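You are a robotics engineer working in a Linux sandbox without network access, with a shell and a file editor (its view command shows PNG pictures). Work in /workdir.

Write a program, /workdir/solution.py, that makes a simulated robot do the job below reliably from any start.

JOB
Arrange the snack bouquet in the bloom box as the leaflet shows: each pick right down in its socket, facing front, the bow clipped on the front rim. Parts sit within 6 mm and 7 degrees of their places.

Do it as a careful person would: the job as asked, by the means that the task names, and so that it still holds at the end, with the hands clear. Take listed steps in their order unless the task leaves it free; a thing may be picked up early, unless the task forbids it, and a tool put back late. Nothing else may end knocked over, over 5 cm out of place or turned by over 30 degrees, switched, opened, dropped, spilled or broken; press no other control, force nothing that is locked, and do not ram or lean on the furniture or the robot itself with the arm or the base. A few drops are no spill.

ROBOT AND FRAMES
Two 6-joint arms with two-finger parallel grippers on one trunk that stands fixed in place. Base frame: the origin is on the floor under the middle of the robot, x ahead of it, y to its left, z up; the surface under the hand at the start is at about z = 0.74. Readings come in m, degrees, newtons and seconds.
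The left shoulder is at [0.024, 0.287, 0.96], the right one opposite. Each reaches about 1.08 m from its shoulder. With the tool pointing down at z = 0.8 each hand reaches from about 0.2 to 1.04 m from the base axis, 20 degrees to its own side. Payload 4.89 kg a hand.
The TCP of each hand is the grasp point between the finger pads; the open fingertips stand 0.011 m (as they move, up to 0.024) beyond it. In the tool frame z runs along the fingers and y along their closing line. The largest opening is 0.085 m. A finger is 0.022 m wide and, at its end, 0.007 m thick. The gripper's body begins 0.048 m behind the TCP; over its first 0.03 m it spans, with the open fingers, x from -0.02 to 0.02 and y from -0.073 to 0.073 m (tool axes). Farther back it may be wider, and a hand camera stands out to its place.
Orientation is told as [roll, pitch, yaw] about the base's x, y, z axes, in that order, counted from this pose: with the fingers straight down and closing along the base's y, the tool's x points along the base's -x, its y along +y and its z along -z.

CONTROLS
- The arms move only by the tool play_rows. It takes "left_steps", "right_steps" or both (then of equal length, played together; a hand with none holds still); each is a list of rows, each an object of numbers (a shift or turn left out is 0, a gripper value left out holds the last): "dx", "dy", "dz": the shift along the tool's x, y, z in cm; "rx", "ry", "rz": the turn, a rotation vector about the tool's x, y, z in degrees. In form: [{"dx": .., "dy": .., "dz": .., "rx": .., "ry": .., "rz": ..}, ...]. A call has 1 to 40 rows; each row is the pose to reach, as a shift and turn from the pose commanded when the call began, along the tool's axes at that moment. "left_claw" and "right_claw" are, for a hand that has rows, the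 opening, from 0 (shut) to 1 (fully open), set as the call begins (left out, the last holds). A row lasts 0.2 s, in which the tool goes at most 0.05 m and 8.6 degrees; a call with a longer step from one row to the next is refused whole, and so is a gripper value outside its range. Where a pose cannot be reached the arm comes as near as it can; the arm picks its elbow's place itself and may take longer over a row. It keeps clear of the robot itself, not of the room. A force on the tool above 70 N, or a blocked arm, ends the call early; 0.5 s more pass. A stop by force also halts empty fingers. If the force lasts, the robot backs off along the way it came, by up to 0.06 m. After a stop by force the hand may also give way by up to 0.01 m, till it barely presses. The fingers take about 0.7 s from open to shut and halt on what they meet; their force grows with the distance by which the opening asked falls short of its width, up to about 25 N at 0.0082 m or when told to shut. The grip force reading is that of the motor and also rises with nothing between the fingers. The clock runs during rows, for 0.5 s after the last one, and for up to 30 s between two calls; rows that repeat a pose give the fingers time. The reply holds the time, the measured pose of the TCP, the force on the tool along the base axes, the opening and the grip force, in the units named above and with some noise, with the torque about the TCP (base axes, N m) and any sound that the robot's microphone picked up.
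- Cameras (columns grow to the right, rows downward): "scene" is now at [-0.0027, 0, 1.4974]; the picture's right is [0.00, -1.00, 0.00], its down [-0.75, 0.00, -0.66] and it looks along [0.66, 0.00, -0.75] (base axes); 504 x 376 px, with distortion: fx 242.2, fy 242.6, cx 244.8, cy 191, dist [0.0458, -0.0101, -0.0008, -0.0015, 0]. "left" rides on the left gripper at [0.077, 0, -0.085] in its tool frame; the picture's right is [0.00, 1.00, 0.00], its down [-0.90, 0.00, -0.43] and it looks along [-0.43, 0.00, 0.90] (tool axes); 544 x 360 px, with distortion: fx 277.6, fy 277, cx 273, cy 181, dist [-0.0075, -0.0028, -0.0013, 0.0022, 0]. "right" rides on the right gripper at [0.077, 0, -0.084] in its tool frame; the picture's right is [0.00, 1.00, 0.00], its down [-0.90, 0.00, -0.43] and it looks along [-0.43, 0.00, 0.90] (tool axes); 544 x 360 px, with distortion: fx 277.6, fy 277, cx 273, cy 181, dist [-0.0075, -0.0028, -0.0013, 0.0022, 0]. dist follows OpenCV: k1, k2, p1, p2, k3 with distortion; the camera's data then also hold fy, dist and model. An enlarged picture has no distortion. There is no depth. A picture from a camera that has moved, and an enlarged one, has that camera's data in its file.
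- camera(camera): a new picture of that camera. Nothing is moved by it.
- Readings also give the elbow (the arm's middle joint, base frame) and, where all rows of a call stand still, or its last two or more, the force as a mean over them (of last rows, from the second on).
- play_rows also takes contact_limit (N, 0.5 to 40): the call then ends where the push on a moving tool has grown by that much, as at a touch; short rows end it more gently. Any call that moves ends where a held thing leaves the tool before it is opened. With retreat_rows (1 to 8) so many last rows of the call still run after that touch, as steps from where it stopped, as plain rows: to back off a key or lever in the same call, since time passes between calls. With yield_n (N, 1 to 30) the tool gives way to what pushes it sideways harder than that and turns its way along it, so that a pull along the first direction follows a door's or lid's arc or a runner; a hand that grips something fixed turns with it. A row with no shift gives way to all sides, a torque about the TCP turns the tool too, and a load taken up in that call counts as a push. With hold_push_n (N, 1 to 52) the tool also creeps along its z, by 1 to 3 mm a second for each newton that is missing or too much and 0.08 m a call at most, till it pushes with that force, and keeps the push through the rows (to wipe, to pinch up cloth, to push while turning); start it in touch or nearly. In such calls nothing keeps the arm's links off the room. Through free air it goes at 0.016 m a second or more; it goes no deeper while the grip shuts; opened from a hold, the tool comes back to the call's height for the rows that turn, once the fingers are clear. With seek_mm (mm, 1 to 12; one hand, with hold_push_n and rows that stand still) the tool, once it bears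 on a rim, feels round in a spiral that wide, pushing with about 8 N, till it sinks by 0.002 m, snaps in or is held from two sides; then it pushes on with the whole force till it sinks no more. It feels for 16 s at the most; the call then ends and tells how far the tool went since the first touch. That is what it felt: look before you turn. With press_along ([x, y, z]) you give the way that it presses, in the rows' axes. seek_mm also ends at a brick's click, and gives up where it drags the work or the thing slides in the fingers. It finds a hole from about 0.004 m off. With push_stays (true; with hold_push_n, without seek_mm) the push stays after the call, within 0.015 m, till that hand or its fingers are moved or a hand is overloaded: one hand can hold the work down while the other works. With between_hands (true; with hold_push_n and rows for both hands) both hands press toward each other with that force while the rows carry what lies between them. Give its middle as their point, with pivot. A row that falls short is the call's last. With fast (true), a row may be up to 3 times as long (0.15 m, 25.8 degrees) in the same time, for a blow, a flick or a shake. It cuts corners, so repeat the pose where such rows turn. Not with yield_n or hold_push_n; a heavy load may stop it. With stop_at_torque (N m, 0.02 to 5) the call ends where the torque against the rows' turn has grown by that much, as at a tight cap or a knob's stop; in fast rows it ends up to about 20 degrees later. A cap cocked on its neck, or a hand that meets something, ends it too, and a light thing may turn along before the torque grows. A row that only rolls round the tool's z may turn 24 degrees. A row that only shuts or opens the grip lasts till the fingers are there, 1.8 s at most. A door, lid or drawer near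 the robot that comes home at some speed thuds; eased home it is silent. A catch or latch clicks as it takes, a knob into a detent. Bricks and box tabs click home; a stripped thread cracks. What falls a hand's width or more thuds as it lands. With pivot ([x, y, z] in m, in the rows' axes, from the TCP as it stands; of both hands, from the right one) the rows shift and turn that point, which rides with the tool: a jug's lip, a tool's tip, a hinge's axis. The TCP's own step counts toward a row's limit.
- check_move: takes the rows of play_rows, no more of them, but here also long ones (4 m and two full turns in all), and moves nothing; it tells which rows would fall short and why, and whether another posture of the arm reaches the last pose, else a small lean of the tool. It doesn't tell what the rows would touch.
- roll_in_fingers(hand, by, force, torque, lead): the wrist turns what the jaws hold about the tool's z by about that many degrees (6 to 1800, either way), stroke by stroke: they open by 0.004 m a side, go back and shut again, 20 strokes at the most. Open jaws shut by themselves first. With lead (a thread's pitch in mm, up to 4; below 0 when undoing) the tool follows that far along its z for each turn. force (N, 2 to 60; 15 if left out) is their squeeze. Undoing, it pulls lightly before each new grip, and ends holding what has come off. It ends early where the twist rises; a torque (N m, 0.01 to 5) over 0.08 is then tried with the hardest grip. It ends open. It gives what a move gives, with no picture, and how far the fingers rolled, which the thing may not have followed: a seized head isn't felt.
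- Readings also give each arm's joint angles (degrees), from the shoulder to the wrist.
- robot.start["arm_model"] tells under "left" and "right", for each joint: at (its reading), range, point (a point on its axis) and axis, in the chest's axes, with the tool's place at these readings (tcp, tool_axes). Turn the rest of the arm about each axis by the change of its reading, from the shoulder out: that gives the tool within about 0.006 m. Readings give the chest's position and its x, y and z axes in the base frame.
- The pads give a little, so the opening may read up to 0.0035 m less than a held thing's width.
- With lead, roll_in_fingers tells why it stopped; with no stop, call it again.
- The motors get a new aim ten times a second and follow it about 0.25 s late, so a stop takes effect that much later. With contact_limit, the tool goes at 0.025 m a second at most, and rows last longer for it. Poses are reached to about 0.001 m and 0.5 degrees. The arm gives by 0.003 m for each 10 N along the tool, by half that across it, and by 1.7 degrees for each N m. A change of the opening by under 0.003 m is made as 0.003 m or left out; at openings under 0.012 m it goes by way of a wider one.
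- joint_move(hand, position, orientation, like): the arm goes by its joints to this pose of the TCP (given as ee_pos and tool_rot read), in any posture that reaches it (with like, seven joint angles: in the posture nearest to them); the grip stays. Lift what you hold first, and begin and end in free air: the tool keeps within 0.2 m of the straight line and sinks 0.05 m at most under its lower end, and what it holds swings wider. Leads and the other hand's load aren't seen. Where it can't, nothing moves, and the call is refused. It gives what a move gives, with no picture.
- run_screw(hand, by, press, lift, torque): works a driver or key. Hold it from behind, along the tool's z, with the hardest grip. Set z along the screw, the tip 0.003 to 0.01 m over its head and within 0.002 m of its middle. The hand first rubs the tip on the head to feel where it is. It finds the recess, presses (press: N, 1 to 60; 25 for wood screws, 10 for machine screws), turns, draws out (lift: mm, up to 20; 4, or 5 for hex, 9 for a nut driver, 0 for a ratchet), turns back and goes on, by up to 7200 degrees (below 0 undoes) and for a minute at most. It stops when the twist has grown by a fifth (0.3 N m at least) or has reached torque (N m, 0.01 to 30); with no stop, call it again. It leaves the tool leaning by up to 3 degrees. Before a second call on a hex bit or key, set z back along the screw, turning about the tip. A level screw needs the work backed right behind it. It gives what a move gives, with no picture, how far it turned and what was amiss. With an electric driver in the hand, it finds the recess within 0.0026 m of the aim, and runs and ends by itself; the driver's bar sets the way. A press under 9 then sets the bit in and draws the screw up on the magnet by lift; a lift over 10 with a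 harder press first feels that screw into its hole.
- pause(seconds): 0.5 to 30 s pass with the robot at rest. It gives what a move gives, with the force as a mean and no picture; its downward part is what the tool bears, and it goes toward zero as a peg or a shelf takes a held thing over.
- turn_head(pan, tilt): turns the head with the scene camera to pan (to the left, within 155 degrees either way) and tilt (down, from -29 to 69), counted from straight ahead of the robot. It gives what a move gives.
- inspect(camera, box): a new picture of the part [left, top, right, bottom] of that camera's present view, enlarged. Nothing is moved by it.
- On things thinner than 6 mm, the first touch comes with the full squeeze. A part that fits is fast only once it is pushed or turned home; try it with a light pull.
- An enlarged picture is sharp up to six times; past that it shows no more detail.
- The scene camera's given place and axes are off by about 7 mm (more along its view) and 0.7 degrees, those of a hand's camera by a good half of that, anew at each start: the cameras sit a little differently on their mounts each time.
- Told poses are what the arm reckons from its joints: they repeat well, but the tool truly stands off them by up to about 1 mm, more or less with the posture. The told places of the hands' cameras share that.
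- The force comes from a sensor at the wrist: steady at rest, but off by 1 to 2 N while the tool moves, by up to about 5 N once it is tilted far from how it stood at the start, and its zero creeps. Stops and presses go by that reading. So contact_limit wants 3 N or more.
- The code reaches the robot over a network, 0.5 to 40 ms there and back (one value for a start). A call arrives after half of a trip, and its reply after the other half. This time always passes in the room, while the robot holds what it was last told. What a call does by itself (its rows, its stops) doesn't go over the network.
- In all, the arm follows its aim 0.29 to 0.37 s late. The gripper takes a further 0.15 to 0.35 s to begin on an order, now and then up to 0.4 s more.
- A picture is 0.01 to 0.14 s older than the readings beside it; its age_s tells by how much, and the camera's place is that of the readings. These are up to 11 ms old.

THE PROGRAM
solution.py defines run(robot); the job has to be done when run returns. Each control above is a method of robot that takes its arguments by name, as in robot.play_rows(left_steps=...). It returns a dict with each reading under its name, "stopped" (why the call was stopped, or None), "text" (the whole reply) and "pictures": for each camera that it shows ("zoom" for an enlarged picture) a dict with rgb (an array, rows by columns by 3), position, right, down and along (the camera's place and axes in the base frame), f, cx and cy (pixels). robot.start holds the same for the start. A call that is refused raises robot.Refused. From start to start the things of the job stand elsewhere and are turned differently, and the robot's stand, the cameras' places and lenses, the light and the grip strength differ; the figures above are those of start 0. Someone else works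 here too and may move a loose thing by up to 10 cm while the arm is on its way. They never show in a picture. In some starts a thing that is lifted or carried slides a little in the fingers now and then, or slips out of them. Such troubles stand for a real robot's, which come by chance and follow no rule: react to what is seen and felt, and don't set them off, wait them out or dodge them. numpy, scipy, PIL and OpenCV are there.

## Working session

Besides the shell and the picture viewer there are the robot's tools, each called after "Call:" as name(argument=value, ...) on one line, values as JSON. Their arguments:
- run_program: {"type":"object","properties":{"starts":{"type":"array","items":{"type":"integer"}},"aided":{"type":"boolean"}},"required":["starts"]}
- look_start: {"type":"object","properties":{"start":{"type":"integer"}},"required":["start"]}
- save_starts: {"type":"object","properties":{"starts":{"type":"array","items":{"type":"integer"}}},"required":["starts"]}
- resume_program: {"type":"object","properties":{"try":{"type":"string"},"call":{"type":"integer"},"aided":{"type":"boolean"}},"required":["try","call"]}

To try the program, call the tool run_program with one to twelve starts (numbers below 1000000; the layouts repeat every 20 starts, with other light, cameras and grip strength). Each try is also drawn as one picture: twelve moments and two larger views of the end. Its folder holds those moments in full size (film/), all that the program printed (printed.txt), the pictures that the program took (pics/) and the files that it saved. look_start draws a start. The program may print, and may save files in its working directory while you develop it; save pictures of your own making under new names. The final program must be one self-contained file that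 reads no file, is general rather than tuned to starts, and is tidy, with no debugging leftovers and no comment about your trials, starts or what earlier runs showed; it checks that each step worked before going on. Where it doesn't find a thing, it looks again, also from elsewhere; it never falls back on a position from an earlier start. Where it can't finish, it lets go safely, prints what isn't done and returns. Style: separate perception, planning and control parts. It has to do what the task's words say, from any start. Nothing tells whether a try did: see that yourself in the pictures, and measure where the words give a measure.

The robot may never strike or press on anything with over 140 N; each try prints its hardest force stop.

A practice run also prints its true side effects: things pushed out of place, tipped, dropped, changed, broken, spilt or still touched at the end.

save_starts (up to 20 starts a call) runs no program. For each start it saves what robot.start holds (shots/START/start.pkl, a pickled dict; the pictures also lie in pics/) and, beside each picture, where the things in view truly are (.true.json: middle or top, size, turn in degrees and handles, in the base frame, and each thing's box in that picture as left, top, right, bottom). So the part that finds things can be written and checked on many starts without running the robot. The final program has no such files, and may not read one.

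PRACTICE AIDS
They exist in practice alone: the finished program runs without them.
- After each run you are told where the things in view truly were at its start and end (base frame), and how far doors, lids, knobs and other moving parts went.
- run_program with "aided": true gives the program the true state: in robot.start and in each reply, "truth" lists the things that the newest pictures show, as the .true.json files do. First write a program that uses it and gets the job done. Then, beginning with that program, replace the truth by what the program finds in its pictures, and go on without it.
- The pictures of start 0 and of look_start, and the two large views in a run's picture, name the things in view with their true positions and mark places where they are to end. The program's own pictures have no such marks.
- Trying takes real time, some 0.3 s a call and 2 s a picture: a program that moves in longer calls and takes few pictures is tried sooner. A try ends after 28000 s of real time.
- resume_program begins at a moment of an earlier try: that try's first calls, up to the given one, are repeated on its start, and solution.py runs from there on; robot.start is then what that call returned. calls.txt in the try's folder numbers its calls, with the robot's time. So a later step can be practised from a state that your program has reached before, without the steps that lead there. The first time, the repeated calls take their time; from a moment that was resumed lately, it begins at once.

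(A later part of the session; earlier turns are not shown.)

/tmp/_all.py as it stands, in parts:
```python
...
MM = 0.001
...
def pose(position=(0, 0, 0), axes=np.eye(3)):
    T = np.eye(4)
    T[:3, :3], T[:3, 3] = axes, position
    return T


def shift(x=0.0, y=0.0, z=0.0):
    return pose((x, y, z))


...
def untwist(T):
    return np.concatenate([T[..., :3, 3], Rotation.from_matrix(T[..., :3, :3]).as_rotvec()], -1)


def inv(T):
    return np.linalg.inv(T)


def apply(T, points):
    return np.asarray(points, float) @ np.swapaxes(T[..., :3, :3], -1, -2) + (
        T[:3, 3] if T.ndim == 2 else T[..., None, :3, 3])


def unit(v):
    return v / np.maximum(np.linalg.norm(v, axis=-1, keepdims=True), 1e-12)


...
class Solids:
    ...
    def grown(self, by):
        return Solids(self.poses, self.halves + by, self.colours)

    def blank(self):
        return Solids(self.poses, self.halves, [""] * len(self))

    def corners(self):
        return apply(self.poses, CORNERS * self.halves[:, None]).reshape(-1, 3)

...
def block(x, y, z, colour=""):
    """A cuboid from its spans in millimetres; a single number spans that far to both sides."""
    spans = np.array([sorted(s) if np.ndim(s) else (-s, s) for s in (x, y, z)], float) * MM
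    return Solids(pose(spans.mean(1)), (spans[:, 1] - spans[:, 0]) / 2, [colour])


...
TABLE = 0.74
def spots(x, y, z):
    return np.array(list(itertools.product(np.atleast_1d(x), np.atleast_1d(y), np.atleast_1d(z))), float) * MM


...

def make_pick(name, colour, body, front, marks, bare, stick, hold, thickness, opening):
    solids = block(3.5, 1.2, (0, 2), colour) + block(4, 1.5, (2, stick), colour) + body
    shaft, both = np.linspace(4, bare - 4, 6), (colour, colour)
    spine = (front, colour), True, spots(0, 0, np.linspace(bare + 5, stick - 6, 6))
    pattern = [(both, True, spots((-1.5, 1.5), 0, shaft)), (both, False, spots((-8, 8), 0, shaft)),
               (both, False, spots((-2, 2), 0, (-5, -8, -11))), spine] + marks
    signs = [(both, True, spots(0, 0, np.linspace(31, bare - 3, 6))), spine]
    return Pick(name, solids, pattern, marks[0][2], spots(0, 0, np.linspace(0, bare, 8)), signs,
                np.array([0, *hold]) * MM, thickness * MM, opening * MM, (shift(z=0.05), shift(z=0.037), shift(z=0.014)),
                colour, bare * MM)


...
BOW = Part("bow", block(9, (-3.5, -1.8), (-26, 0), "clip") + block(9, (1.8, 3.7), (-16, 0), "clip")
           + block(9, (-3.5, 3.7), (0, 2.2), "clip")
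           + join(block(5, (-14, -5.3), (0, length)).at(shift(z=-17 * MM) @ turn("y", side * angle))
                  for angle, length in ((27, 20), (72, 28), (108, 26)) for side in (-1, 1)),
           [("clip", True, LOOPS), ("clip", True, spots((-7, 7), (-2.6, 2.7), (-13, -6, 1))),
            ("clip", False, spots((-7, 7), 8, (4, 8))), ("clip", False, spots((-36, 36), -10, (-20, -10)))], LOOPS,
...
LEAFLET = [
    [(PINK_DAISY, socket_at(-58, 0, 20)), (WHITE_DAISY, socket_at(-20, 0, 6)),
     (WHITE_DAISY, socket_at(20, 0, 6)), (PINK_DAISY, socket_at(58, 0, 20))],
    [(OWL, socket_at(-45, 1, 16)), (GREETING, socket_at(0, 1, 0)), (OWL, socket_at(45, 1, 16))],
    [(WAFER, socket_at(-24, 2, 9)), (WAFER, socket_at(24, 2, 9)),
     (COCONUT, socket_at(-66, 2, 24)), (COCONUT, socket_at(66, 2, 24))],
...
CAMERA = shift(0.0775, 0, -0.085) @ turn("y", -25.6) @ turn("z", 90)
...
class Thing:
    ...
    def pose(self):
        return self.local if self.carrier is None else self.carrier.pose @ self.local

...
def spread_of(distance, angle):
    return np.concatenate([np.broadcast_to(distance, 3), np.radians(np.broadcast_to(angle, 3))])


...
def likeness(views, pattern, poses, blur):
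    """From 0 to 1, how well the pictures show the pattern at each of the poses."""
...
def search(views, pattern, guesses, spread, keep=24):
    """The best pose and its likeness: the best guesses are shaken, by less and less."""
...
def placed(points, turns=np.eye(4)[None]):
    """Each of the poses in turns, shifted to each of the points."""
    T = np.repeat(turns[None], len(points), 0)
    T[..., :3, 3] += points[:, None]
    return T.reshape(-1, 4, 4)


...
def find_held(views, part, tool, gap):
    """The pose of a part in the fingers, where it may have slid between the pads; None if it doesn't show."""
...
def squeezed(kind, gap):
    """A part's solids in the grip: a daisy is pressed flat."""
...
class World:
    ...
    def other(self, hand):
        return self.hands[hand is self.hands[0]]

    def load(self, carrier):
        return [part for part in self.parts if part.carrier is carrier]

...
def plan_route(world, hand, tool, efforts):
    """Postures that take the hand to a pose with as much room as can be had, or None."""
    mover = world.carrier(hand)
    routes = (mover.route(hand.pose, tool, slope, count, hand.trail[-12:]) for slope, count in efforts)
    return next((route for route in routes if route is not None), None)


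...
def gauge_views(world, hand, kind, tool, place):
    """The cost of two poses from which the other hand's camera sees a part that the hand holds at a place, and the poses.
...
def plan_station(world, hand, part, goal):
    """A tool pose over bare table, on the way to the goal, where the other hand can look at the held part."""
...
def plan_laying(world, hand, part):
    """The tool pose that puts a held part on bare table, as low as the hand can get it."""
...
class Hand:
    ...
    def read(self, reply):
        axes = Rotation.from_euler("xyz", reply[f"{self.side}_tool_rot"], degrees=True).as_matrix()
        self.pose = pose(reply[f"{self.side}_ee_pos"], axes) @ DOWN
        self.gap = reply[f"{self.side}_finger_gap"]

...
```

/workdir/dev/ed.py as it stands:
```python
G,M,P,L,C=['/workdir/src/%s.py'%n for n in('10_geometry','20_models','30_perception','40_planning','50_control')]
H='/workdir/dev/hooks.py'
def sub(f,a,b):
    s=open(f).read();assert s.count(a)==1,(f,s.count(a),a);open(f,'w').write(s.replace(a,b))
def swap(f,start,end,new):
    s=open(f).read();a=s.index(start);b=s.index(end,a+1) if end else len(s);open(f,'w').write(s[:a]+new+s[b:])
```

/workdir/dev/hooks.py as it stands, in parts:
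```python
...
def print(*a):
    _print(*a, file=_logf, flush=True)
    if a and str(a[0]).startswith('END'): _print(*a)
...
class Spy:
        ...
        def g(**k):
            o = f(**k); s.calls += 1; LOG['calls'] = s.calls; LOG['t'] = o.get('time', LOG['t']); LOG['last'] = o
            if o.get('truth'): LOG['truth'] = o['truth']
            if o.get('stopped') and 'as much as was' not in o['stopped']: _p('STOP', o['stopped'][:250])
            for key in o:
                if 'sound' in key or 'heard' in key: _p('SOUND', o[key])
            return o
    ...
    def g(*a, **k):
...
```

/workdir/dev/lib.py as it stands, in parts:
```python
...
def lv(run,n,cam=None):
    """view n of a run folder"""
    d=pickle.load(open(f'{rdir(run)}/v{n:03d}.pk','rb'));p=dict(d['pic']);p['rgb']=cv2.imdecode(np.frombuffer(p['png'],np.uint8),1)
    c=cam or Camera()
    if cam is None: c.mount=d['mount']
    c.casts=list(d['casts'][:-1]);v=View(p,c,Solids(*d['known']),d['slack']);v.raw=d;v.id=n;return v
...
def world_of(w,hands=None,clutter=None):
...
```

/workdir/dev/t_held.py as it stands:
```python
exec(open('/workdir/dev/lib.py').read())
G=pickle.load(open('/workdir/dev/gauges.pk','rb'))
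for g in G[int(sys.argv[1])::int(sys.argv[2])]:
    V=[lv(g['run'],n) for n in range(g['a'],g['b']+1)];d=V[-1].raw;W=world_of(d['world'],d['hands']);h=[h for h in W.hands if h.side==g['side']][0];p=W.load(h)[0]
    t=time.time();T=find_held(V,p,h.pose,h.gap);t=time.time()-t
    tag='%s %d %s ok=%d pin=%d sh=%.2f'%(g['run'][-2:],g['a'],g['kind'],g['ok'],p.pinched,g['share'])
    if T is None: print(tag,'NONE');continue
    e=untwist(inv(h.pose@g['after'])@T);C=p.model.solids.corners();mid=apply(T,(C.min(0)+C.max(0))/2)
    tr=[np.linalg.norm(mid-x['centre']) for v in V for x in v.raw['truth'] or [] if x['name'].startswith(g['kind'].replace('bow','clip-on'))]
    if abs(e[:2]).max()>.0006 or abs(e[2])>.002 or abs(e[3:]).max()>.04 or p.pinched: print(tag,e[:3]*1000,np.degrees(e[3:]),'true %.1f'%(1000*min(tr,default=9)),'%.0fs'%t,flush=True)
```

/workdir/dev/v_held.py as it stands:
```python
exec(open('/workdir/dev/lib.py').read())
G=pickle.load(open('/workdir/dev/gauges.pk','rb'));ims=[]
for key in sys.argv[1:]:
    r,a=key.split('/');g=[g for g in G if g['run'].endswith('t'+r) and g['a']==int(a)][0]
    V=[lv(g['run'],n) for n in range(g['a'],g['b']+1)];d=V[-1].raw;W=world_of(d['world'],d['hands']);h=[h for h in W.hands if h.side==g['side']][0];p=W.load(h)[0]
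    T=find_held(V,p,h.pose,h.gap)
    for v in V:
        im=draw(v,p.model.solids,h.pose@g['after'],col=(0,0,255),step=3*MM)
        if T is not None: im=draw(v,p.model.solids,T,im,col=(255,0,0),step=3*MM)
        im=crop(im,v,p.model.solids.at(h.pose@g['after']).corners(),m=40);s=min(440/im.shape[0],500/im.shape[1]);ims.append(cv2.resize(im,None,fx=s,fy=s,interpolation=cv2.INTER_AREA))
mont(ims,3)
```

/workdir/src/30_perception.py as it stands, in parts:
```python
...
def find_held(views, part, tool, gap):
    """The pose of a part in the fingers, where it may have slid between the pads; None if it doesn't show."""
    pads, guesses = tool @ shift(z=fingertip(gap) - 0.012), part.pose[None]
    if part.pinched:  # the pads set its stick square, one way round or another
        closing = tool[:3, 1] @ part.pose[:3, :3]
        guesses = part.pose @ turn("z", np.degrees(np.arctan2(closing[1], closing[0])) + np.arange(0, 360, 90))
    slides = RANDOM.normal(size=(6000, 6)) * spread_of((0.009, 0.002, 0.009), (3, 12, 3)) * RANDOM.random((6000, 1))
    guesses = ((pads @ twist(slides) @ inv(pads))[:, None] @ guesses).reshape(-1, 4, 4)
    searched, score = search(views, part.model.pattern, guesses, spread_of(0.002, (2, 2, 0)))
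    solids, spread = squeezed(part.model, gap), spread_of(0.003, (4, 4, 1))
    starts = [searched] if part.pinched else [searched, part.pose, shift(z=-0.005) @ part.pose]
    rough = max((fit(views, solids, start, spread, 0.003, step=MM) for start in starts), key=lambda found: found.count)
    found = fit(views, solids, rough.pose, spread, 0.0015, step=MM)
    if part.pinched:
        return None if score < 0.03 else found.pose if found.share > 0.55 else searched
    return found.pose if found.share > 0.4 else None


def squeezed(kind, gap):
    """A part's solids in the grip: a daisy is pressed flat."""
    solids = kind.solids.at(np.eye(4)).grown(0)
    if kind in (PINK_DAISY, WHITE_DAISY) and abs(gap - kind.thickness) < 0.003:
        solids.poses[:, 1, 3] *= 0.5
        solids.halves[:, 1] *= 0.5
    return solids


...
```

View /workdir/v.png

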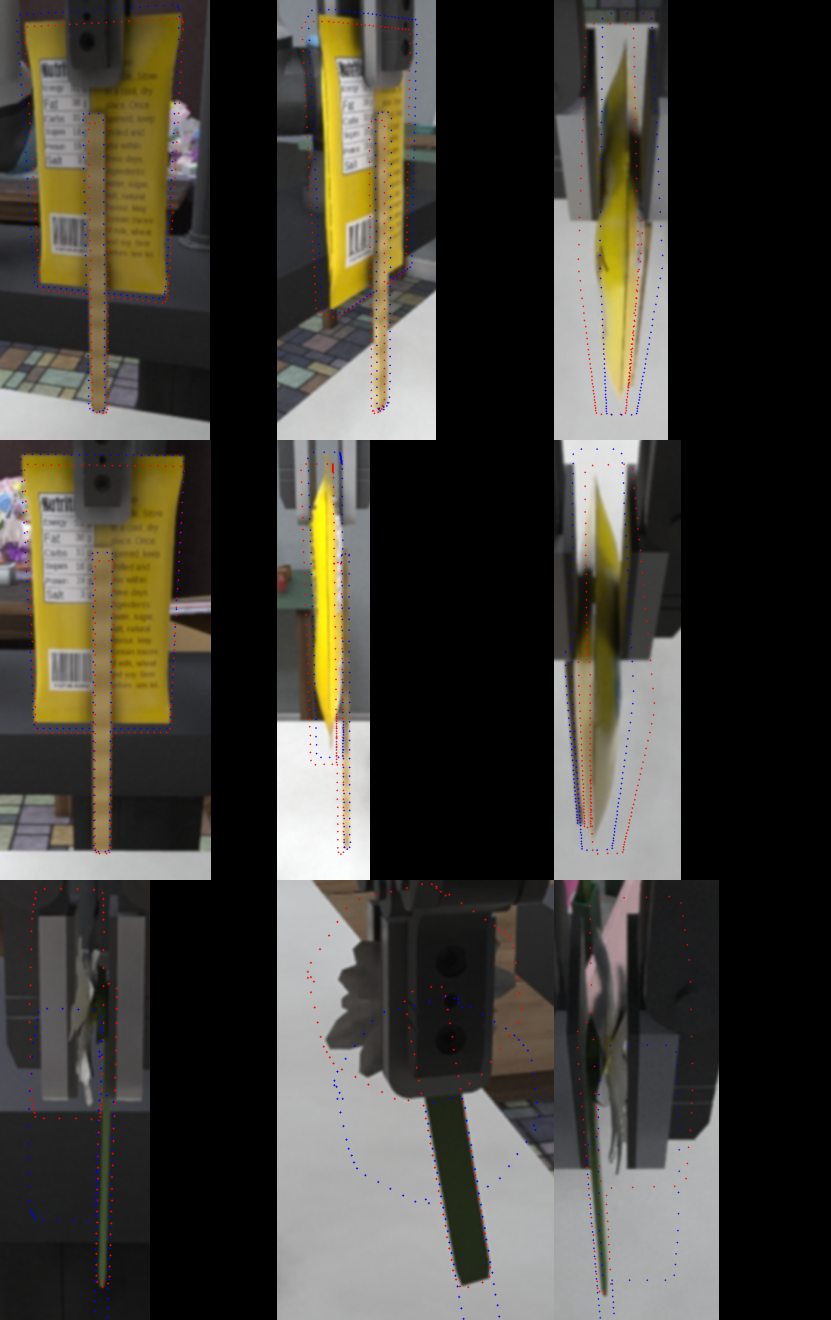

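```bash
cd /workdir && grep -n -B1 -A7 'def make_pick\|^COCONUT\|def make_daisy' /tmp/src_bak2/20_models.py | cut -c1-170
```

```text
46-
47:def make_pick(name, colour, body, head, colours, bare, stick, hold, thickness, opening):
48-    solids = block(3.5, 1.2, (0, 2), colour) + block(4, 1.5, (2, stick), colour) + body
49-    shaft = np.linspace(4, bare - 4, 6)
50-    pattern = [(colour, True, spots((-1.5, 1.5), 0, shaft)), (colour, False, spots((-8, 8), 0, shaft)),
51-               (colour, False, spots((-2, 2), 0, (-5, -8, -11)))]
52-    behind = spots(0, 0, np.linspace(bare + 4, stick - 3, 6))
53-    lying = tuple(pattern + [(colour, down, behind), (colours[down], True, head)] for down in (False, True))
54-    sign = colour, spots((-4.5, 4.5), (-2, 2), np.linspace(31, bare - 2, 5))
--
59-
60:def make_daisy(name, petals):
61-    face = spots((-12, 12), -9, (62, 70, 78))
62-    return make_pick(name, "stem", disc(21, (-14.5, -1.5), 70, ""), np.vstack([face, spots((-5, 5), -9, 84)]),
63-                     (petals, petals), 49, 73, (-4, 73), 7, 30)
64-
65-
66-PINK_DAISY, WHITE_DAISY = make_daisy("pink daisy", "petal"), make_daisy("white daisy", "plain")
67-OWL = make_pick("owl", "stick", block(17.5, (-2.5, -1.5), (50, 144)), spots((-9, 9), -2, (65, 90, 115, 130)),
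--
70-                     ("blue", "plain"), 73, 115, (-0.5, 117), 4, 22)
71:COCONUT = make_pick("coconut", "stick", block(19, (-12.5, -1.5), (57, 162)),
72-                    spots((-13, 13), -7, np.linspace(66, 154, 6)), ("wrapper", "wrapper"), 57, 128, (-5.5, 137), 14, 28)
73-WAFER = make_pick("wafer", "stick", block(32, (-12.5, -1.5), (68, 185)), spots((-25, 25), -7, (80, 105, 150, 172)),
74-                  ("yellow", "yellow"), 68, 145, (-7, 172), 11, 28)
75-MONEY = make_pick("money", "stick", block(32.5, (-2.5, -1.5), (84, 236)), spots((-20, 20), -2, (100, 140, 180, 220)),
76-                  ("note", "plain"), 84, 198, (-2, 217), 1, 32)
77-
78-# The bow's origin lies in its clip's slot, where the rim ends up.
```

```bash
cd /workdir && cat > /tmp/e3.py <<'E'
import sys;sys.path.insert(0,'/workdir/dev')
from ed import *
sub(P,'''    searched, score = search(views, part.model.pattern, guesses, spread_of(0.002, (2, 2, 0)))
    solids, spread = squeezed(part.model, gap), spread_of(0.003, (4, 4, 1))
''','''    pattern = part.model.pattern if part.pinched or part.model is BOW else part.model.pattern[:3]
    searched, score = search(views, pattern, guesses, spread_of(0.002, (2, 2, 0)))
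    solids, spread = squeezed(part.model, gap), spread_of(0.003, (4, 4, 1))
''')
sub(P,'''for start in starts), key=lambda found: found.count)''','''for start in starts),
                key=lambda found: found.count * found.share)''')
E
python3 /tmp/e3.py; python3 dev/v_held.py 22/141 22/156 34/78; grep -n -A12 'pick_up wafer' runs/020_start22/log.txt | cut -c1-150 | head -40
```

```text
345: 1383 c573   pick_up wafer
346- 1383 c573    study wafer
347- 1402 c579     find_lying v137-139 wafer -> (<[ 793. -196.  775.] 72> 0.394) [5s]
348- 1402 c579     fit v137-139 -> Fit([ 795.31 -198.66  759.04] 70.2 sh 0.61 n 81) 
349- 1402 c579    plan_rescue wafer -> (right <[  0. -19.  32.] 180> 0.008 0.022) 
350- 1420 c583    touch, left [ 0.32 -0.25  1.33] F [-0.2, 1.0, 1.3] gap 0.022
351- 1423 c585    closed right 8.0 33.2 [0.2, 1.4, 0.9]
352- 1427 c586   hand_over right wafer
353- 1427 c586    route 5 0.15 0.6s [-7.55 30.  ]
354- 1439 c590    gauge right wafer
355- 1439 c590     route 5 0.15 0.1s [30. 30.]
356- 1454 c599     fit v141-143 -> Fit([ 380.84 -152.29  790.4 ] 0.2 sh 0.73 n 36) 
357- 1454 c599     fit v141-143 -> Fit([ 381.06 -160.7   780.31] -0.2 sh 0.49 n 33) 
```

View /workdir/v.png

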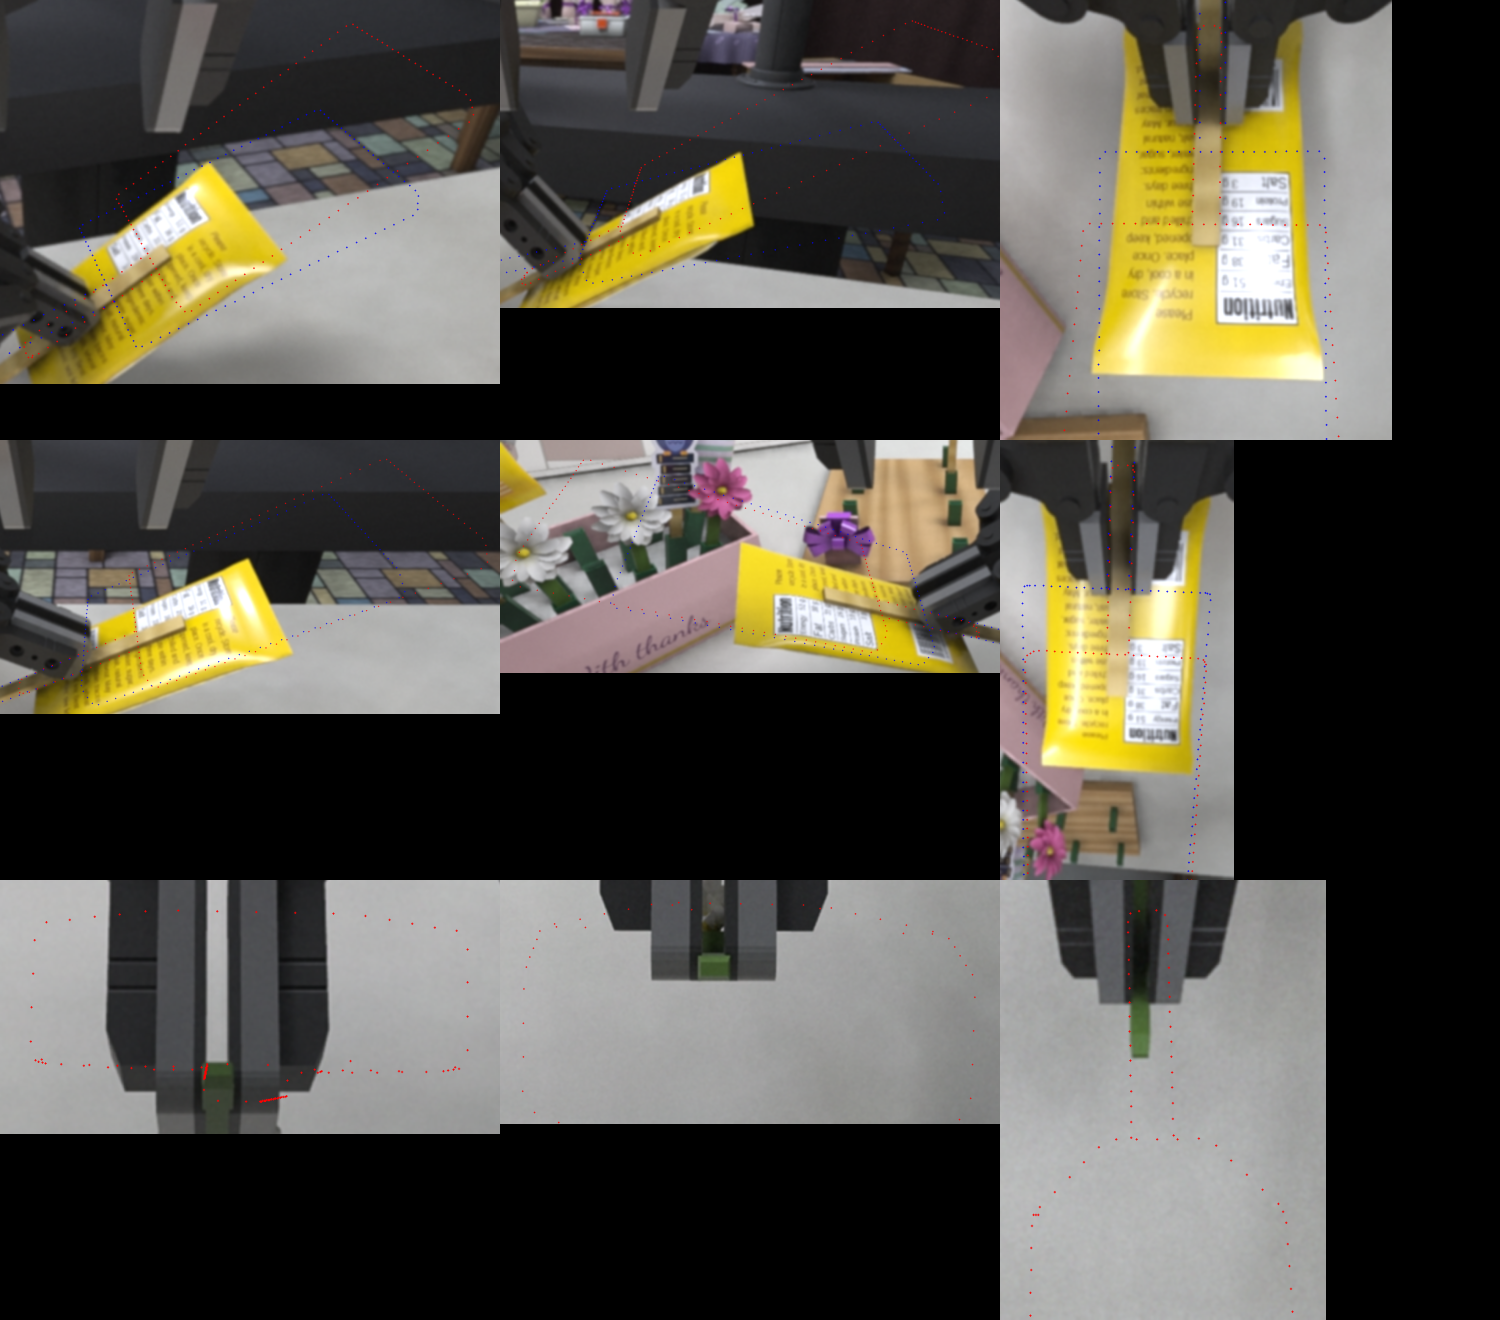

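```bash
cd /workdir && sed -i 's/^G=pickle.load/_s=search\ndef search(*a,**k):\n    global SC\n    r=_s(*a,**k);SC=r[1];return r\nG=pickle.load/; s/ sh=%.2f.%(/ sh=%.2f'"'"'%(/; s/if T is None: print(tag,/tag+=" sc=%.2f"%SC\n    if T is None: print(tag,/' dev/t_held.py && (timeout 560 python3 dev/t_held.py 0 2 > /tmp/h0.txt 2>&1 &) ; timeout 560 python3 dev/t_held.py 1 2 > /tmp/h1.txt 2>&1; sleep 8; cat /tmp/h0.txt /tmp/h1.txt | sort | grep -v 'wafer ok=1\|^22 1[4-9].*wafer\|^22 2[01].*wafer' | cut -c1-130;  cat /tmp/h0.txt /tmp/h1.txt | grep '^22 .*wafer.*pin=1' | grep -o 'sc=[0-9.]*' | sort | tr '\n' ' '
```

```text
20 60 owl ok=0 pin=0 sh=0.92 sc=0.69 [ 0.12 -0.05 -0.52] [-0.03 -0.03  2.33] true 0.5 0s
21 54 white daisy ok=0 pin=0 sh=0.66 sc=0.69 [0.69 2.41 2.68] [3.29 0.14 2.77] true 162.2 0s
21 59 white daisy ok=0 pin=0 sh=0.57 sc=0.56 NONE
21 69 white daisy ok=0 pin=0 sh=0.74 sc=0.69 [-0.17 -2.46 -1.85] [-4.18 -0.05 -3.68] true 155.8 0s
21 79 white daisy ok=0 pin=0 sh=0.65 sc=0.62 [ 0.19 -3.24 -1.82] [-10.81  -0.06  -0.02] true 172.0 0s
22 103 wafer ok=0 pin=0 sh=0.72 sc=0.69 [0.79 3.31 3.62] [-0.01  0.04 -1.31] true 0.4 0s
22 108 wafer ok=0 pin=0 sh=0.77 sc=0.69 [-1.14 -0.13 -1.13] [-0.    0.02  0.05] true 5.4 0s
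22 233 money ok=1 pin=0 sh=0.88 sc=0.69 [-0.46  0.1   2.75] [ 0.01 -0.04  1.87] true 14.7 0s
27 238 wafer ok=0 pin=0 sh=0.82 sc=0.69 [1.34 0.82 2.58] [ 0.01 -0.06 -0.23] true 2.8 0s
27 293 money ok=0 pin=1 sh=0.44 sc=0.11 [ 1.94  3.81 -6.9 ] [  5.29   6.07 -89.27] true 0.7 1s
27 296 money ok=0 pin=1 sh=0.50 sc=0.12 [ 2.08  0.18 -2.48] [  0.08   0.04 -87.62] true 1.4 1s
27 299 money ok=0 pin=1 sh=0.55 sc=0.12 [ 1.65  1.42 -2.72] [ -0.17   0.65 -89.97] true 0.5 1s
27 302 money ok=0 pin=1 sh=0.49 sc=0.08 [-2.71 -1.85  0.92] [ -2.78  -2.71 -93.23] true 0.7 1s
27 305 money ok=0 pin=1 sh=0.52 sc=0.24 [2.77 0.93 0.37] [ -0.03  -1.19 -94.06] true 1.1 1s
29 157 money ok=1 pin=0 sh=0.85 sc=0.69 [-0.88 -0.03 -1.11] [-0.01 -0.01 -0.24] true 0.4 0s
34 189 money ok=1 pin=0 sh=0.90 sc=0.69 [ 0.19  0.53 -0.18] [0.08 0.02 3.09] true 0.7 0s
34 201 money ok=1 pin=0 sh=0.85 sc=0.69 [-1.68 -0.06  0.01] [-0.    0.29 -0.42] true 1.2 0s
34 78 white daisy ok=0 pin=1 sh=0.41 sc=0.00 NONE
36 49 white daisy ok=1 pin=0 sh=0.98 sc=0.69 [ 0.71  0.15 -8.64] [ 0.22 -0.2   0.07] true 8.2 0s
t5 150 owl ok=0 pin=0 sh=0.91 sc=0.78 [-1.81  0.69 -7.31] [0.12 0.07 1.01] true 2.8 0s
sc=0.05 sc=0.05 sc=0.05 sc=0.05 sc=0.06 sc=0.06 sc=0.06 sc=0.07 sc=0.07 sc=0.07 sc=0.07 sc=0.07 sc=0.07 sc=0.07 sc=0.07 sc=0.08 sc=0.08 sc=0.08 sc=0.08 sc=0.09 sc=0.09 sc=0.09 sc=0.09 sc=0.12 
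```

```bash
cd /workdir && cat > /tmp/d1.py <<'E'
exec(open('/workdir/dev/lib.py').read())
G=pickle.load(open('/workdir/dev/gauges.pk','rb'))
_f=fit
def fit(V,s,g,*a,**k):
    r=_f(V,s,g,*a,**k);print('  start',untwist(inv(REF)@g)[:3]*1000,'->',untwist(inv(REF)@r.pose)[:3]*1000,r.count,round(r.share,2),'like',likeness(V,p.model.pattern[:3],r.pose[None],.0005),likeness(V,p.model.pattern,r.pose[None],.0005));return r
for key in sys.argv[1:]:
    r,a=key.split('/');g=[g for g in G if g['run'].endswith('t'+r) and g['a']==int(a)][0]
    V=[lv(g['run'],n) for n in range(g['a'],g['b']+1)];d=V[-1].raw;W=world_of(d['world'],d['hands']);h=[h for h in W.hands if h.side==g['side']][0];p=W.load(h)[0]
    REF=h.pose@g['after'];print(key);T=find_held(V,p,h.pose,h.gap)
E
python3 /tmp/d1.py 36/49 22/233 5/150 22/108; python3 dev/v_held.py 22/233 5/150
```

```text
36/49
  start [-1.84 -6.92 -5.55] -> [-0.16 -0.13 -0.72] 132 0.96 like [0.67] [0.]
  start [14.15  0.74 -8.51] -> [ 6.48  0.33 -9.44] 75 0.52 like [0.29] [0.]
  start [ 15.02   0.81 -13.43] -> [  7.94   0.36 -12.6 ] 73 0.49 like [0.22] [0.]
  start [-0.16 -0.13 -0.72] -> [-0.01 -0.   -0.03] 133 0.97 like [0.67] [0.]
22/233
  start [0.06 4.97 5.95] -> [-0.45  0.17  3.14] 166 0.9 like [0.68] [0.04]
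  start [ -1.84   0.71 -12.17] -> [  0.16   0.06 -10.19] 165 0.79 like [0.58] [0.13]
  start [ -1.84   0.73 -17.17] -> [ -0.87   0.06 -10.65] 168 0.8 like [0.58] [0.14]
  start [-0.45  0.17  3.14] -> [-0.43  0.13  2.87] 164 0.88 like [0.69] [0.04]
5/150
  start [-2.26  0.38 -6.98] -> [-1.9   0.67 -7.32] 215 0.96 like [0.7] [0.34]
  start [-1.43  1.22  7.  ] -> [-0.34  0.13  4.02] 166 0.78 like [0.17] [0.07]
  start [-1.44  1.24  2.  ] -> [0.18 0.08 1.36] 173 0.79 like [0.27] [0.09]
  start [-1.9   0.67 -7.32] -> [-1.8   0.7  -7.29] 213 0.96 like [0.67] [0.32]
22/108
  start [2.51 3.46 3.54] -> [3.15 3.29 3.5 ] 157 0.78 like [0.69] [0.32]
  start [ 2.87  0.43 -1.91] -> [-0.96 -0.17 -1.57] 188 0.76 like [0.64] [0.24]
  start [ 2.89  0.44 -6.91] -> [ 2.04  0.17 -6.35] 161 0.65 like [0.56] [0.18]
  start [-0.96 -0.17 -1.57] -> [-1.14 -0.13 -1.13] 187 0.76 like [0.62] [0.24]
```

View /workdir/v.png

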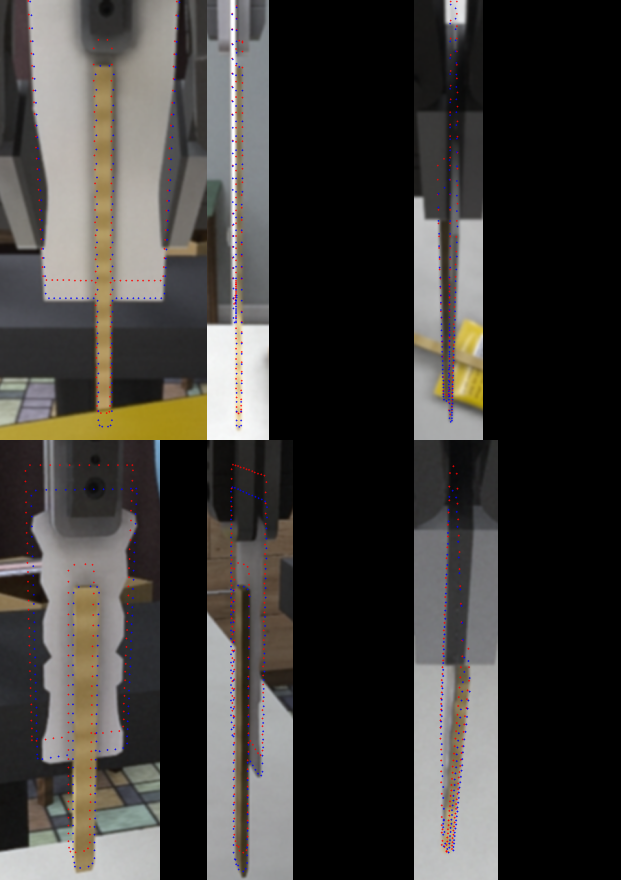

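```bash
cd /workdir && cat > /tmp/e4.py <<'E'
import sys;sys.path.insert(0,'/workdir/dev')
from ed import *
swap(P,'''    solids, spread = squeezed(part.model, gap)''','''def squeezed''','''
    def best_fit(starts, reach):
        fits = [fit(views, squeezed(part.model, gap), start, spread_of(0.003, (4, 4, 1)), reach, step=MM) for start in starts]
        return max(fits, key=lambda found: found.count * found.share * likeness(views, pattern, found.pose[None], MM)[0])

    if part.pinched:
        found = best_fit([searched], 0.003)
        return None if score < 0.03 else found.pose if found.share > 0.55 else searched
    found = best_fit([searched, part.pose, shift(z=-0.005) @ part.pose], 0.003)
    found = best_fit(found.pose @ placed(spots(0, 0, (0, -4, 4, -8, 8))), 0.0015)
    return found.pose if found.share > 0.4 else None


''')
E
python3 /tmp/e4.py; (timeout 560 python3 dev/t_held.py 0 2 > /tmp/h0.txt 2>&1 &) ; timeout 560 python3 dev/t_held.py 1 2 > /tmp/h1.txt 2>&1; sleep 12; cat /tmp/h0.txt /tmp/h1.txt | sort | grep -v '^22 1[4-9].*wafer\|^22 2[01].*wafer' | cut -c1-130
```

```text
20 60 owl ok=0 pin=0 sh=0.92 sc=0.69 [ 0.12 -0.05 -0.52] [-0.03 -0.03  2.33] true 0.5 0s
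20 93 wafer ok=1 pin=0 sh=0.89 sc=0.69 [0.69 0.   0.81] [ 0.01 -0.09  0.24] true 1.0 0s
21 54 white daisy ok=0 pin=0 sh=0.66 sc=0.69 [0.77 2.32 2.28] [3.34 0.18 0.7 ] true 162.2 0s
21 59 white daisy ok=0 pin=0 sh=0.57 sc=0.56 NONE
21 69 white daisy ok=0 pin=0 sh=0.74 sc=0.69 [-0.17 -2.46 -1.85] [-4.18 -0.05 -3.68] true 155.8 0s
21 79 white daisy ok=0 pin=0 sh=0.65 sc=0.62 [ 0.54 -3.05 -1.02] [-10.35  -0.04   0.2 ] true 172.8 0s
22 103 wafer ok=0 pin=0 sh=0.72 sc=0.69 [0.79 3.31 3.62] [-0.01  0.04 -1.31] true 0.4 0s
22 108 wafer ok=0 pin=0 sh=0.77 sc=0.69 [0.65 0.04 2.68] [ 0.07 -0.75 -0.07] true 3.7 0s
22 113 wafer ok=1 pin=0 sh=0.48 sc=0.68 [4.05 4.66 4.91] [ 0.23 -0.2  -0.17] true 2.8 0s
22 125 coconut ok=1 pin=0 sh=0.74 sc=0.69 [ 0.24 -0.03  2.1 ] [-0.11 -0.09 -0.14] true 2.1 0s
22 97 wafer ok=1 pin=0 sh=0.77 sc=0.81 [-0.13  1.41  3.67] [ 0.27  0.06 -6.15] true 2.7 0s
23 39 white daisy ok=1 pin=0 sh=0.77 sc=0.69 [0.96 0.03 0.55] [-0.09 -0.07 -0.07] true 3.5 0s
23 71 owl ok=0 pin=0 sh=0.88 sc=0.82 [ 0.53 -2.03 -1.36] [0.15 0.15 0.4 ] true 0.8 0s
23 98 wafer ok=1 pin=0 sh=0.85 sc=0.69 [0.87 0.39 1.98] [ 0.15 -0.01 -0.26] true 1.3 0s
27 143 pink daisy ok=1 pin=0 sh=0.97 sc=0.82 [-1.45 -0.14 -1.  ] [0.04 0.02 0.08] true 0.4 0s
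27 217 owl ok=0 pin=0 sh=0.89 sc=0.69 [ 0.65 -0.26 -2.26] [-0.07 -0.01 -1.58] true 0.3 0s
27 232 wafer ok=1 pin=0 sh=0.83 sc=0.69 [0.87 0.98 2.47] [0.03 0.06 0.16] true 2.8 0s
27 238 wafer ok=0 pin=0 sh=0.82 sc=0.69 [1.34 0.82 2.58] [ 0.01 -0.06 -0.23] true 2.8 0s
27 293 money ok=0 pin=1 sh=0.44 sc=0.11 [ 1.92  3.81 -6.86] [  5.3    6.08 -89.53] true 0.7 1s
27 296 money ok=0 pin=1 sh=0.50 sc=0.12 [ 2.09  0.16 -2.45] [  0.17   0.09 -86.38] true 1.6 1s
27 299 money ok=0 pin=1 sh=0.55 sc=0.12 [ 1.64  1.42 -2.76] [ -0.16   0.65 -90.05] true 0.5 1s
27 302 money ok=0 pin=1 sh=0.49 sc=0.08 [-2.68 -2.05  0.87] [ -3.03  -2.96 -93.53] true 0.9 1s
27 305 money ok=0 pin=1 sh=0.52 sc=0.24 [2.74 0.91 0.44] [ -0.04  -1.19 -93.67] true 1.0 1s
29 107 wafer ok=1 pin=0 sh=0.85 sc=0.80 [-0.03 -0.78 -0.73] [-0.3   0.35 -0.04] true 1.3 0s
29 113 wafer ok=1 pin=0 sh=0.87 sc=0.69 [0.87 1.09 2.4 ] [0.02 0.01 0.04] true 2.7 0s
29 136 coconut ok=1 pin=0 sh=0.81 sc=0.69 [ 1.1  -0.2  -0.78] [-0.01 -0.02  0.48] true 2.7 0s
29 157 money ok=1 pin=0 sh=0.85 sc=0.69 [-0.88 -0.03 -1.11] [-0.01 -0.01 -0.24] true 0.4 0s
31 56 white daisy ok=1 pin=0 sh=0.85 sc=0.69 [0.6  0.11 2.09] [0.04 0.06 0.49] true 3.8 0s
31 88 wafer ok=1 pin=0 sh=0.80 sc=0.69 [0.06 0.97 3.52] [ 0.04 -0.08  0.21] true 3.0 0s
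31 94 wafer ok=1 pin=0 sh=0.80 sc=0.69 [ 0.46 -1.48 -3.63] [-0.03 -0.02 -0.32] true 2.5 0s
34 78 white daisy ok=0 pin=1 sh=0.41 sc=0.00 NONE
36 119 wafer ok=1 pin=0 sh=0.83 sc=0.69 [0.74 0.22 0.82] [ 0.06 -0.22 -0.17] true 2.0 0s
36 27 pink daisy ok=0 pin=0 sh=0.99 sc=0.75 [-1.66 -0.2  -1.18] [0.05 0.04 0.01] true 3.4 0s
36 66 pink daisy ok=1 pin=0 sh=0.99 sc=0.82 [-0.96 -0.19 -0.92] [ 0.03  0.   -0.24] true 0.8 0s
t5 150 owl ok=0 pin=0 sh=0.91 sc=0.78 [-1.81  0.69 -7.31] [0.12 0.07 1.01] true 2.8 0s
t5 177 wafer ok=1 pin=0 sh=0.90 sc=0.68 [-1.06  0.97  1.86] [ 0.05  0.01 -0.92] true 2.2 0s
t5 183 wafer ok=1 pin=0 sh=0.85 sc=0.72 [1.2  2.26 3.06] [ 0.08 -0.04 -0.12] true 3.1 0s
t5 209 coconut ok=1 pin=0 sh=0.79 sc=0.69 [ 0.61 -0.06  2.4 ] [-0.01 -0.14  0.01] true 1.7 0s
```

```bash
cd /workdir && cat > /tmp/d2.py <<'E'
exec(open('/workdir/dev/lib.py').read())
G=pickle.load(open('/workdir/dev/gauges.pk','rb'))
_sq=squeezed
def bare_only(kind,gap):
    s=_sq(kind,gap)
    if kind is BOW: return s
    return s[:1]+block(4,1.5,(2,kind.bare/MM),kind.colour)+s[1:].blank().grown(-1e-5)[1:]
for g in G:
    if g['kind']!=sys.argv[1]: continue
    if g['run'][-2:]=='22' and g['a']>130: continue
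    V=[lv(g['run'],n) for n in range(g['a'],g['b']+1)];d=V[-1].raw;W=world_of(d['world'],d['hands']);h=[h for h in W.hands if h.side==g['side']][0];p=W.load(h)[0]
    if p.pinched: continue
    tr=[x for v in V for x in v.raw['truth'] or [] if x['name'].startswith(g['kind'])];C=p.model.solids.corners();c=(C.min(0)+C.max(0))/2
    x=min(tr,key=lambda x:np.linalg.norm(apply(p.pose,c)-x['centre']));o=[]
    Ts=[h.pose@g['after']]
    for f in (_sq,bare_only):
        squeezed=f;Ts.append(find_held(V,p,h.pose,h.gap))
    print(g['run'][-2:],'%3d'%g['a'],int(g['ok']),*[None if T is None else ((apply(inv(T),x['centre'])-c)*1000).round(1) for T in Ts],'tip',None if Ts[2] is None else (untwist(inv(Ts[0])@Ts[2])[:3]*1000).round(1))
print(x)
E
python3 /tmp/d2.py wafer
```

```text
20  87 1 [-0.5  0.2  0.7] [-0.7 -0.   1. ] [-0.2  0.1  0.5] tip [-0.2  0.1  0.3]
20  93 1 [-0.3  0.5  0.4] [-0.6  0.5 -0.4] [-0.8  0.3  0.3] tip [0.6 0.  0.2]
21 349 1 [ 0.1 -0.  -2.3] [-0.  -0.2 -2.9] [-1.4 -0.3 -3.6] tip [1.4 0.3 1.3]
21 355 1 [-0.5 -0.  -1.9] [-0.6 -0.1 -2.3] [-1.2 -0.1 -1.2] tip [ 0.4  0.  -0.7]
22  97 1 [-0.2  2.3  1.3] [-0.1  0.6 -2.4] [ 0.2  0.9 -0.2] tip [-0.7  1.   1.5]
22 103 0 [0.6 3.7 3.6] [-0.1  0.4  0. ] [-0.6  0.2 -0.4] tip [1.3 3.4 4. ]
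22 108 0 [2.  2.6 2.3] [ 2.6  2.7 -0.4] [-0.1 -0.4  0.3] tip [2.2 3.2 2. ]
22 113 1 [2.1 2.8 2.1] [ 1.9  2.3 -2. ] [0.9 2.3 0.1] tip [1.5 1.5 2. ]
23  98 1 [0.3 0.2 0.8] [-0.6  0.  -1.2] [-0.3  0.3  0.3] tip [0.7 0.  0.5]
23 104 1 [-0.8  0.7 -0.2] [-0.9  0.6 -0.8] [-0.6  0.7 -0.1] tip [-0.1 -0.3 -0.1]
27 232 1 [ 1.4 -0.5  0.1] [ 0.4 -1.5 -2.4] [ 0.7 -0.7 -1. ] tip [0.6 0.4 1.1]
27 238 0 [ 0.7 -0.8  0.4] [-0.6 -1.6 -2.2] [ 0.6 -1.5 -2.9] tip [0.3 0.8 3.3]
29 107 1 [-0.5 -0.9 -0.3] [-1.  -0.6  0.4] [0.3 0.9 0.3] tip [ 0.3 -1.  -0.6]
29 113 1 [-0.  -0.1  0.1] [-0.9 -1.2 -2.3] [-0.   0.2  0.7] tip [-0.1 -0.  -0.5]
31  88 1 [0.2 0.7 0.6] [ 0.3 -0.2 -2.9] [-0.2  0.5  0.1] tip [0.1 0.4 0.5]
31  94 1 [-0.7 -1.8 -5.8] [-1.2 -0.3 -2.2] [-0.5  0.  -1.1] tip [-0.2 -1.9 -4.7]
34 135 1 [-1.2 -0.2  0.1] [-1.3  0.  -0.3] [-0.7 -0.3 -0.6] tip [-0.6 -0.3  0.7]
34 141 1 [-1.1 -0.  -1.3] [-1.1  0.1 -1.3] [-0.9 -0.4 -0.7] tip [-0.4  0.2 -0.6]
36 113 1 [ 0.4  0.8 -0.3] [ 0.2  0.2 -0.3] [-0.5  0.1 -0.6] tip [0.4 0.7 0.3]
36 119 1 [ 0.3 -0.2 -1.2] [-0.2 -0.5 -2.4] [-0. -0. -1.] tip [-0.   0.1 -0.2]
t5 177 1 [ 0.3 -0.1  0.5] [ 1.5 -1.  -1.3] [0.3 0.2 1.1] tip [ 0.1 -0.2 -0.5]
t5 183 1 [1.  0.1 0.7] [ 0.6 -0.5 -1.2] [ 0.  -0.6 -1.5] tip [0.7 1.3 2.3]
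{'name': 'wafer pick', 'centre': [0.374, 0.043, 0.922], 'size': [0.064, 0.014, 0.185], 'yaw': -120.0, 'tilt': 0, 'foot_top_z': [0.83, 1.015]}
```

```bash
cd /workdir && (python3 /tmp/d2.py coconut | head -22 > /tmp/a.txt &) ; python3 /tmp/d2.py owl | head -24 > /tmp/b.txt; sleep 3; python3 - <<'E'
import re,numpy as np
for f in 'ab':
    R=[[np.array(x.split(),float) for x in re.findall(r'\[(.*?)\]',l)] for l in open(f'/tmp/{f}.txt') if 'tip' in l]
    R=np.array([r for r in R if len(r)==4]);print(f,len(R));print(' rms',np.sqrt((R**2).mean(0)).round(1).tolist());print(' max',np.abs(R).max(0).tolist())
E
```

```text
a 19
 rms [[0.7, 0.3, 0.9], [0.9, 0.4, 1.0], [0.9, 0.4, 1.7], [0.5, 0.1, 1.6]]
 max [[1.8, 0.9, 1.9], [2.0, 1.1, 2.4], [2.1, 0.9, 3.8], [1.1, 0.4, 4.7]]
b 24
 rms [[0.6, 0.7, 1.1], [0.6, 0.6, 0.8], [0.6, 0.6, 0.8], [0.4, 0.3, 0.7]]
 max [[1.4, 2.0, 2.2], [1.3, 2.0, 1.8], [1.5, 2.0, 1.9], [1.5, 1.6, 1.7]]
```

```bash
cd /workdir && cat > /tmp/e5.py <<'E'
import sys;sys.path.insert(0,'/workdir/dev')
from ed import *
sub(M,'''    solids = block(3.5, 1.2, (0, 2), colour) + block(4, 1.5, (2, stick), colour) + body
''','''    solids = block(3.5, 1.2, (0, 2), colour) + block(4, 1.5, (2, bare if front == "yellow" else stick), colour) + body
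''')
sub(M,'''def make_pick(name, colour, body, front, marks, bare, stick, hold, thickness, opening):
''','''def make_pick(name, colour, body, front, marks, bare, stick, hold, thickness, opening):
    """A stick runs on behind the head; against yellow its edges can't be told, so there it is left out."""
''')
E
python3 /tmp/e5.py; cat > dev/t_plan.py <<'E'
"""station + gauge views + press on recorded states"""
exec(open('/workdir/dev/lib.py').read())
G=pickle.load(open('/workdir/dev/gauges.pk','rb'))
for g in G[int(sys.argv[1])::int(sys.argv[2])]:
    if not g['ok']: continue
    d=pickle.load(open(f"{g['run']}/v{g['b']:03d}.pk",'rb'));e=pickle.load(open(g['run']+'/end.pk','rb'));W=world_of(d['world'],d['hands'],e['clutter']);h=[h for h in W.hands if h.side==g['side']][0];p=W.load(h)[0]
    if p.pinched: continue
    o=W.other(h);o.pose=o.home
    seat=[s for st in LEAFLET for k,s in st if k is p.model and not any(q.local is s for q in W.parts)][0]
    t=time.time();T=plan_station(W,h,p,W.box.pose@seat@p.model.way_in[0]@inv(p.local));t=time.time()-t;h.pose=T
    c,tools=gauge_views(W,h,p.model,T,p.pose);rays=[unit(apply(inv(p.pose),(x@CAMERA)[:3,3])-p.model.foot.mean(0)) for x in tools]
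    rs=[]
    for x in tools:
        t1=time.time();r=plan_route(W,o,x,[(0.15,120),(0.1,300)]);rs.append((None if r is None else len(r),round(time.time()-t1,1)));o.pose=x
    o.pose=o.home;t2=time.time();L=plan_laying(W,h,p);lay=L@p.local
    print(g['run'][-2:],g['a'],p.model.name[:7],'%.1fs c%.1f'%(t,c),'h%.0f'%((p.pose[2,3]-TABLE)*1000),*rays,rs,'lay tilt %.0f %.1fs'%(np.degrees(np.arccos(lay[2,2])),time.time()-t2),flush=True)
E
timeout 500 python3 dev/t_plan.py 0 6
```

```text
20 65 owl 0.3s c1.9 h90 [0.61 0.61 0.5 ] [-0.43  0.75  0.5 ] [(4, 0.1), (4, 0.1)] lay tilt 60 0.1s
20 116 coconut 0.4s c1.5 h90 [0.61 0.61 0.5 ] [-0.43  0.75  0.5 ] [(2, 0.0), (3, 0.1)] lay tilt 60 0.1s
21 33 white d 0.2s c1.7 h90 [0.61 0.61 0.5 ] [-0.43  0.75  0.5 ] [(3, 0.0), (2, 0.0)] lay tilt 60 0.0s
21 339 owl 0.2s c1.7 h90 [0.61 0.61 0.5 ] [-0.43  0.75  0.5 ] [(3, 0.0), (2, 0.0)] lay tilt 60 0.0s
21 383 money 0.2s c1.6 h90 [0.61 0.61 0.5 ] [-0.43  0.75  0.5 ] [(2, 0.0), (2, 0.0)] lay tilt 75 0.1s
22 67 pink da 0.3s c1.8 h90 [0.43 0.75 0.5 ] [-0.61  0.61  0.5 ] [(2, 0.0), (3, 0.0)] lay tilt 60 0.1s
22 113 wafer 0.2s c1.7 h90 [0.61 0.61 0.5 ] [-0.43  0.75  0.5 ] [(2, 0.0), (2, 0.0)] lay tilt 75 0.1s
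22 249 bow 0.2s c2.1 h170 [0.87 0.   0.5 ] [-0.22  0.84  0.5 ] [(2, 0.0), (4, 0.1)] lay tilt 60 0.1s
23 112 coconut 0.2s c2.0 h90 [0.61 0.61 0.5 ] [-0.43  0.75  0.5 ] [(2, 0.0), (3, 0.1)] lay tilt 60 0.0s
27 27 pink da 0.3s c1.9 h90 [0.43 0.75 0.5 ] [-0.61  0.61  0.5 ] [(2, 0.0), (2, 0.0)] lay tilt 60 0.0s
27 232 wafer 0.3s c1.6 h90 [0.61 0.61 0.5 ] [-0.43  0.75  0.5 ] [(2, 0.0), (3, 0.0)] lay tilt 75 0.0s
29 29 white d 0.2s c1.9 h90 [0.43 0.75 0.5 ] [-0.61  0.61  0.5 ] [(5, 0.1), (3, 0.0)] lay tilt 60 0.0s
29 97 owl 0.3s c1.8 h90 [0.43 0.75 0.5 ] [-0.61  0.61  0.5 ] [(3, 0.1), (4, 0.0)] lay tilt 60 0.0s
31 41 pink da 0.3s c2.1 h90 [0.61 0.61 0.5 ] [-0.43  0.75  0.5 ] [(4, 0.1), (3, 0.0)] lay tilt 60 0.1s
31 94 wafer 0.2s c1.8 h90 [0.61 0.61 0.5 ] [-0.43  0.75  0.5 ] [(2, 0.0), (3, 0.1)] lay tilt 75 0.1s
31 138 bow 0.3s c2.3 h170 [-0.87 -0.    0.5 ] [-0.43  0.75  0.5 ] [(2, 0.0), (3, 0.0)] lay tilt 0 0.1s
34 108 owl 0.2s c1.7 h90 [0.61 0.61 0.5 ] [-0.43  0.75  0.5 ] [(2, 0.0), (3, 0.0)] lay tilt 60 0.0s
34 160 coconut 0.3s c2.0 h90 [0.61 0.61 0.5 ] [-0.43  0.75  0.5 ] [(2, 0.0), (4, 0.0)] lay tilt 60 0.0s
36 49 white d 0.2s c1.7 h90 [0.61 0.61 0.5 ] [-0.43  0.75  0.5 ] [(4, 0.0), (2, 0.0)] lay tilt 60 0.1s
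36 113 wafer 0.3s c1.7 h90 [0.61 0.61 0.5 ] [-0.43  0.75  0.5 ] [(2, 0.0), (3, 0.0)] lay tilt 75 0.1s
t5 197 coconut 0.3s c1.7 h170 [0.61 0.61 0.5 ] [-0.43  0.75  0.5 ] [(2, 0.0), (2, 0.0)] lay tilt 60 0.1s
```

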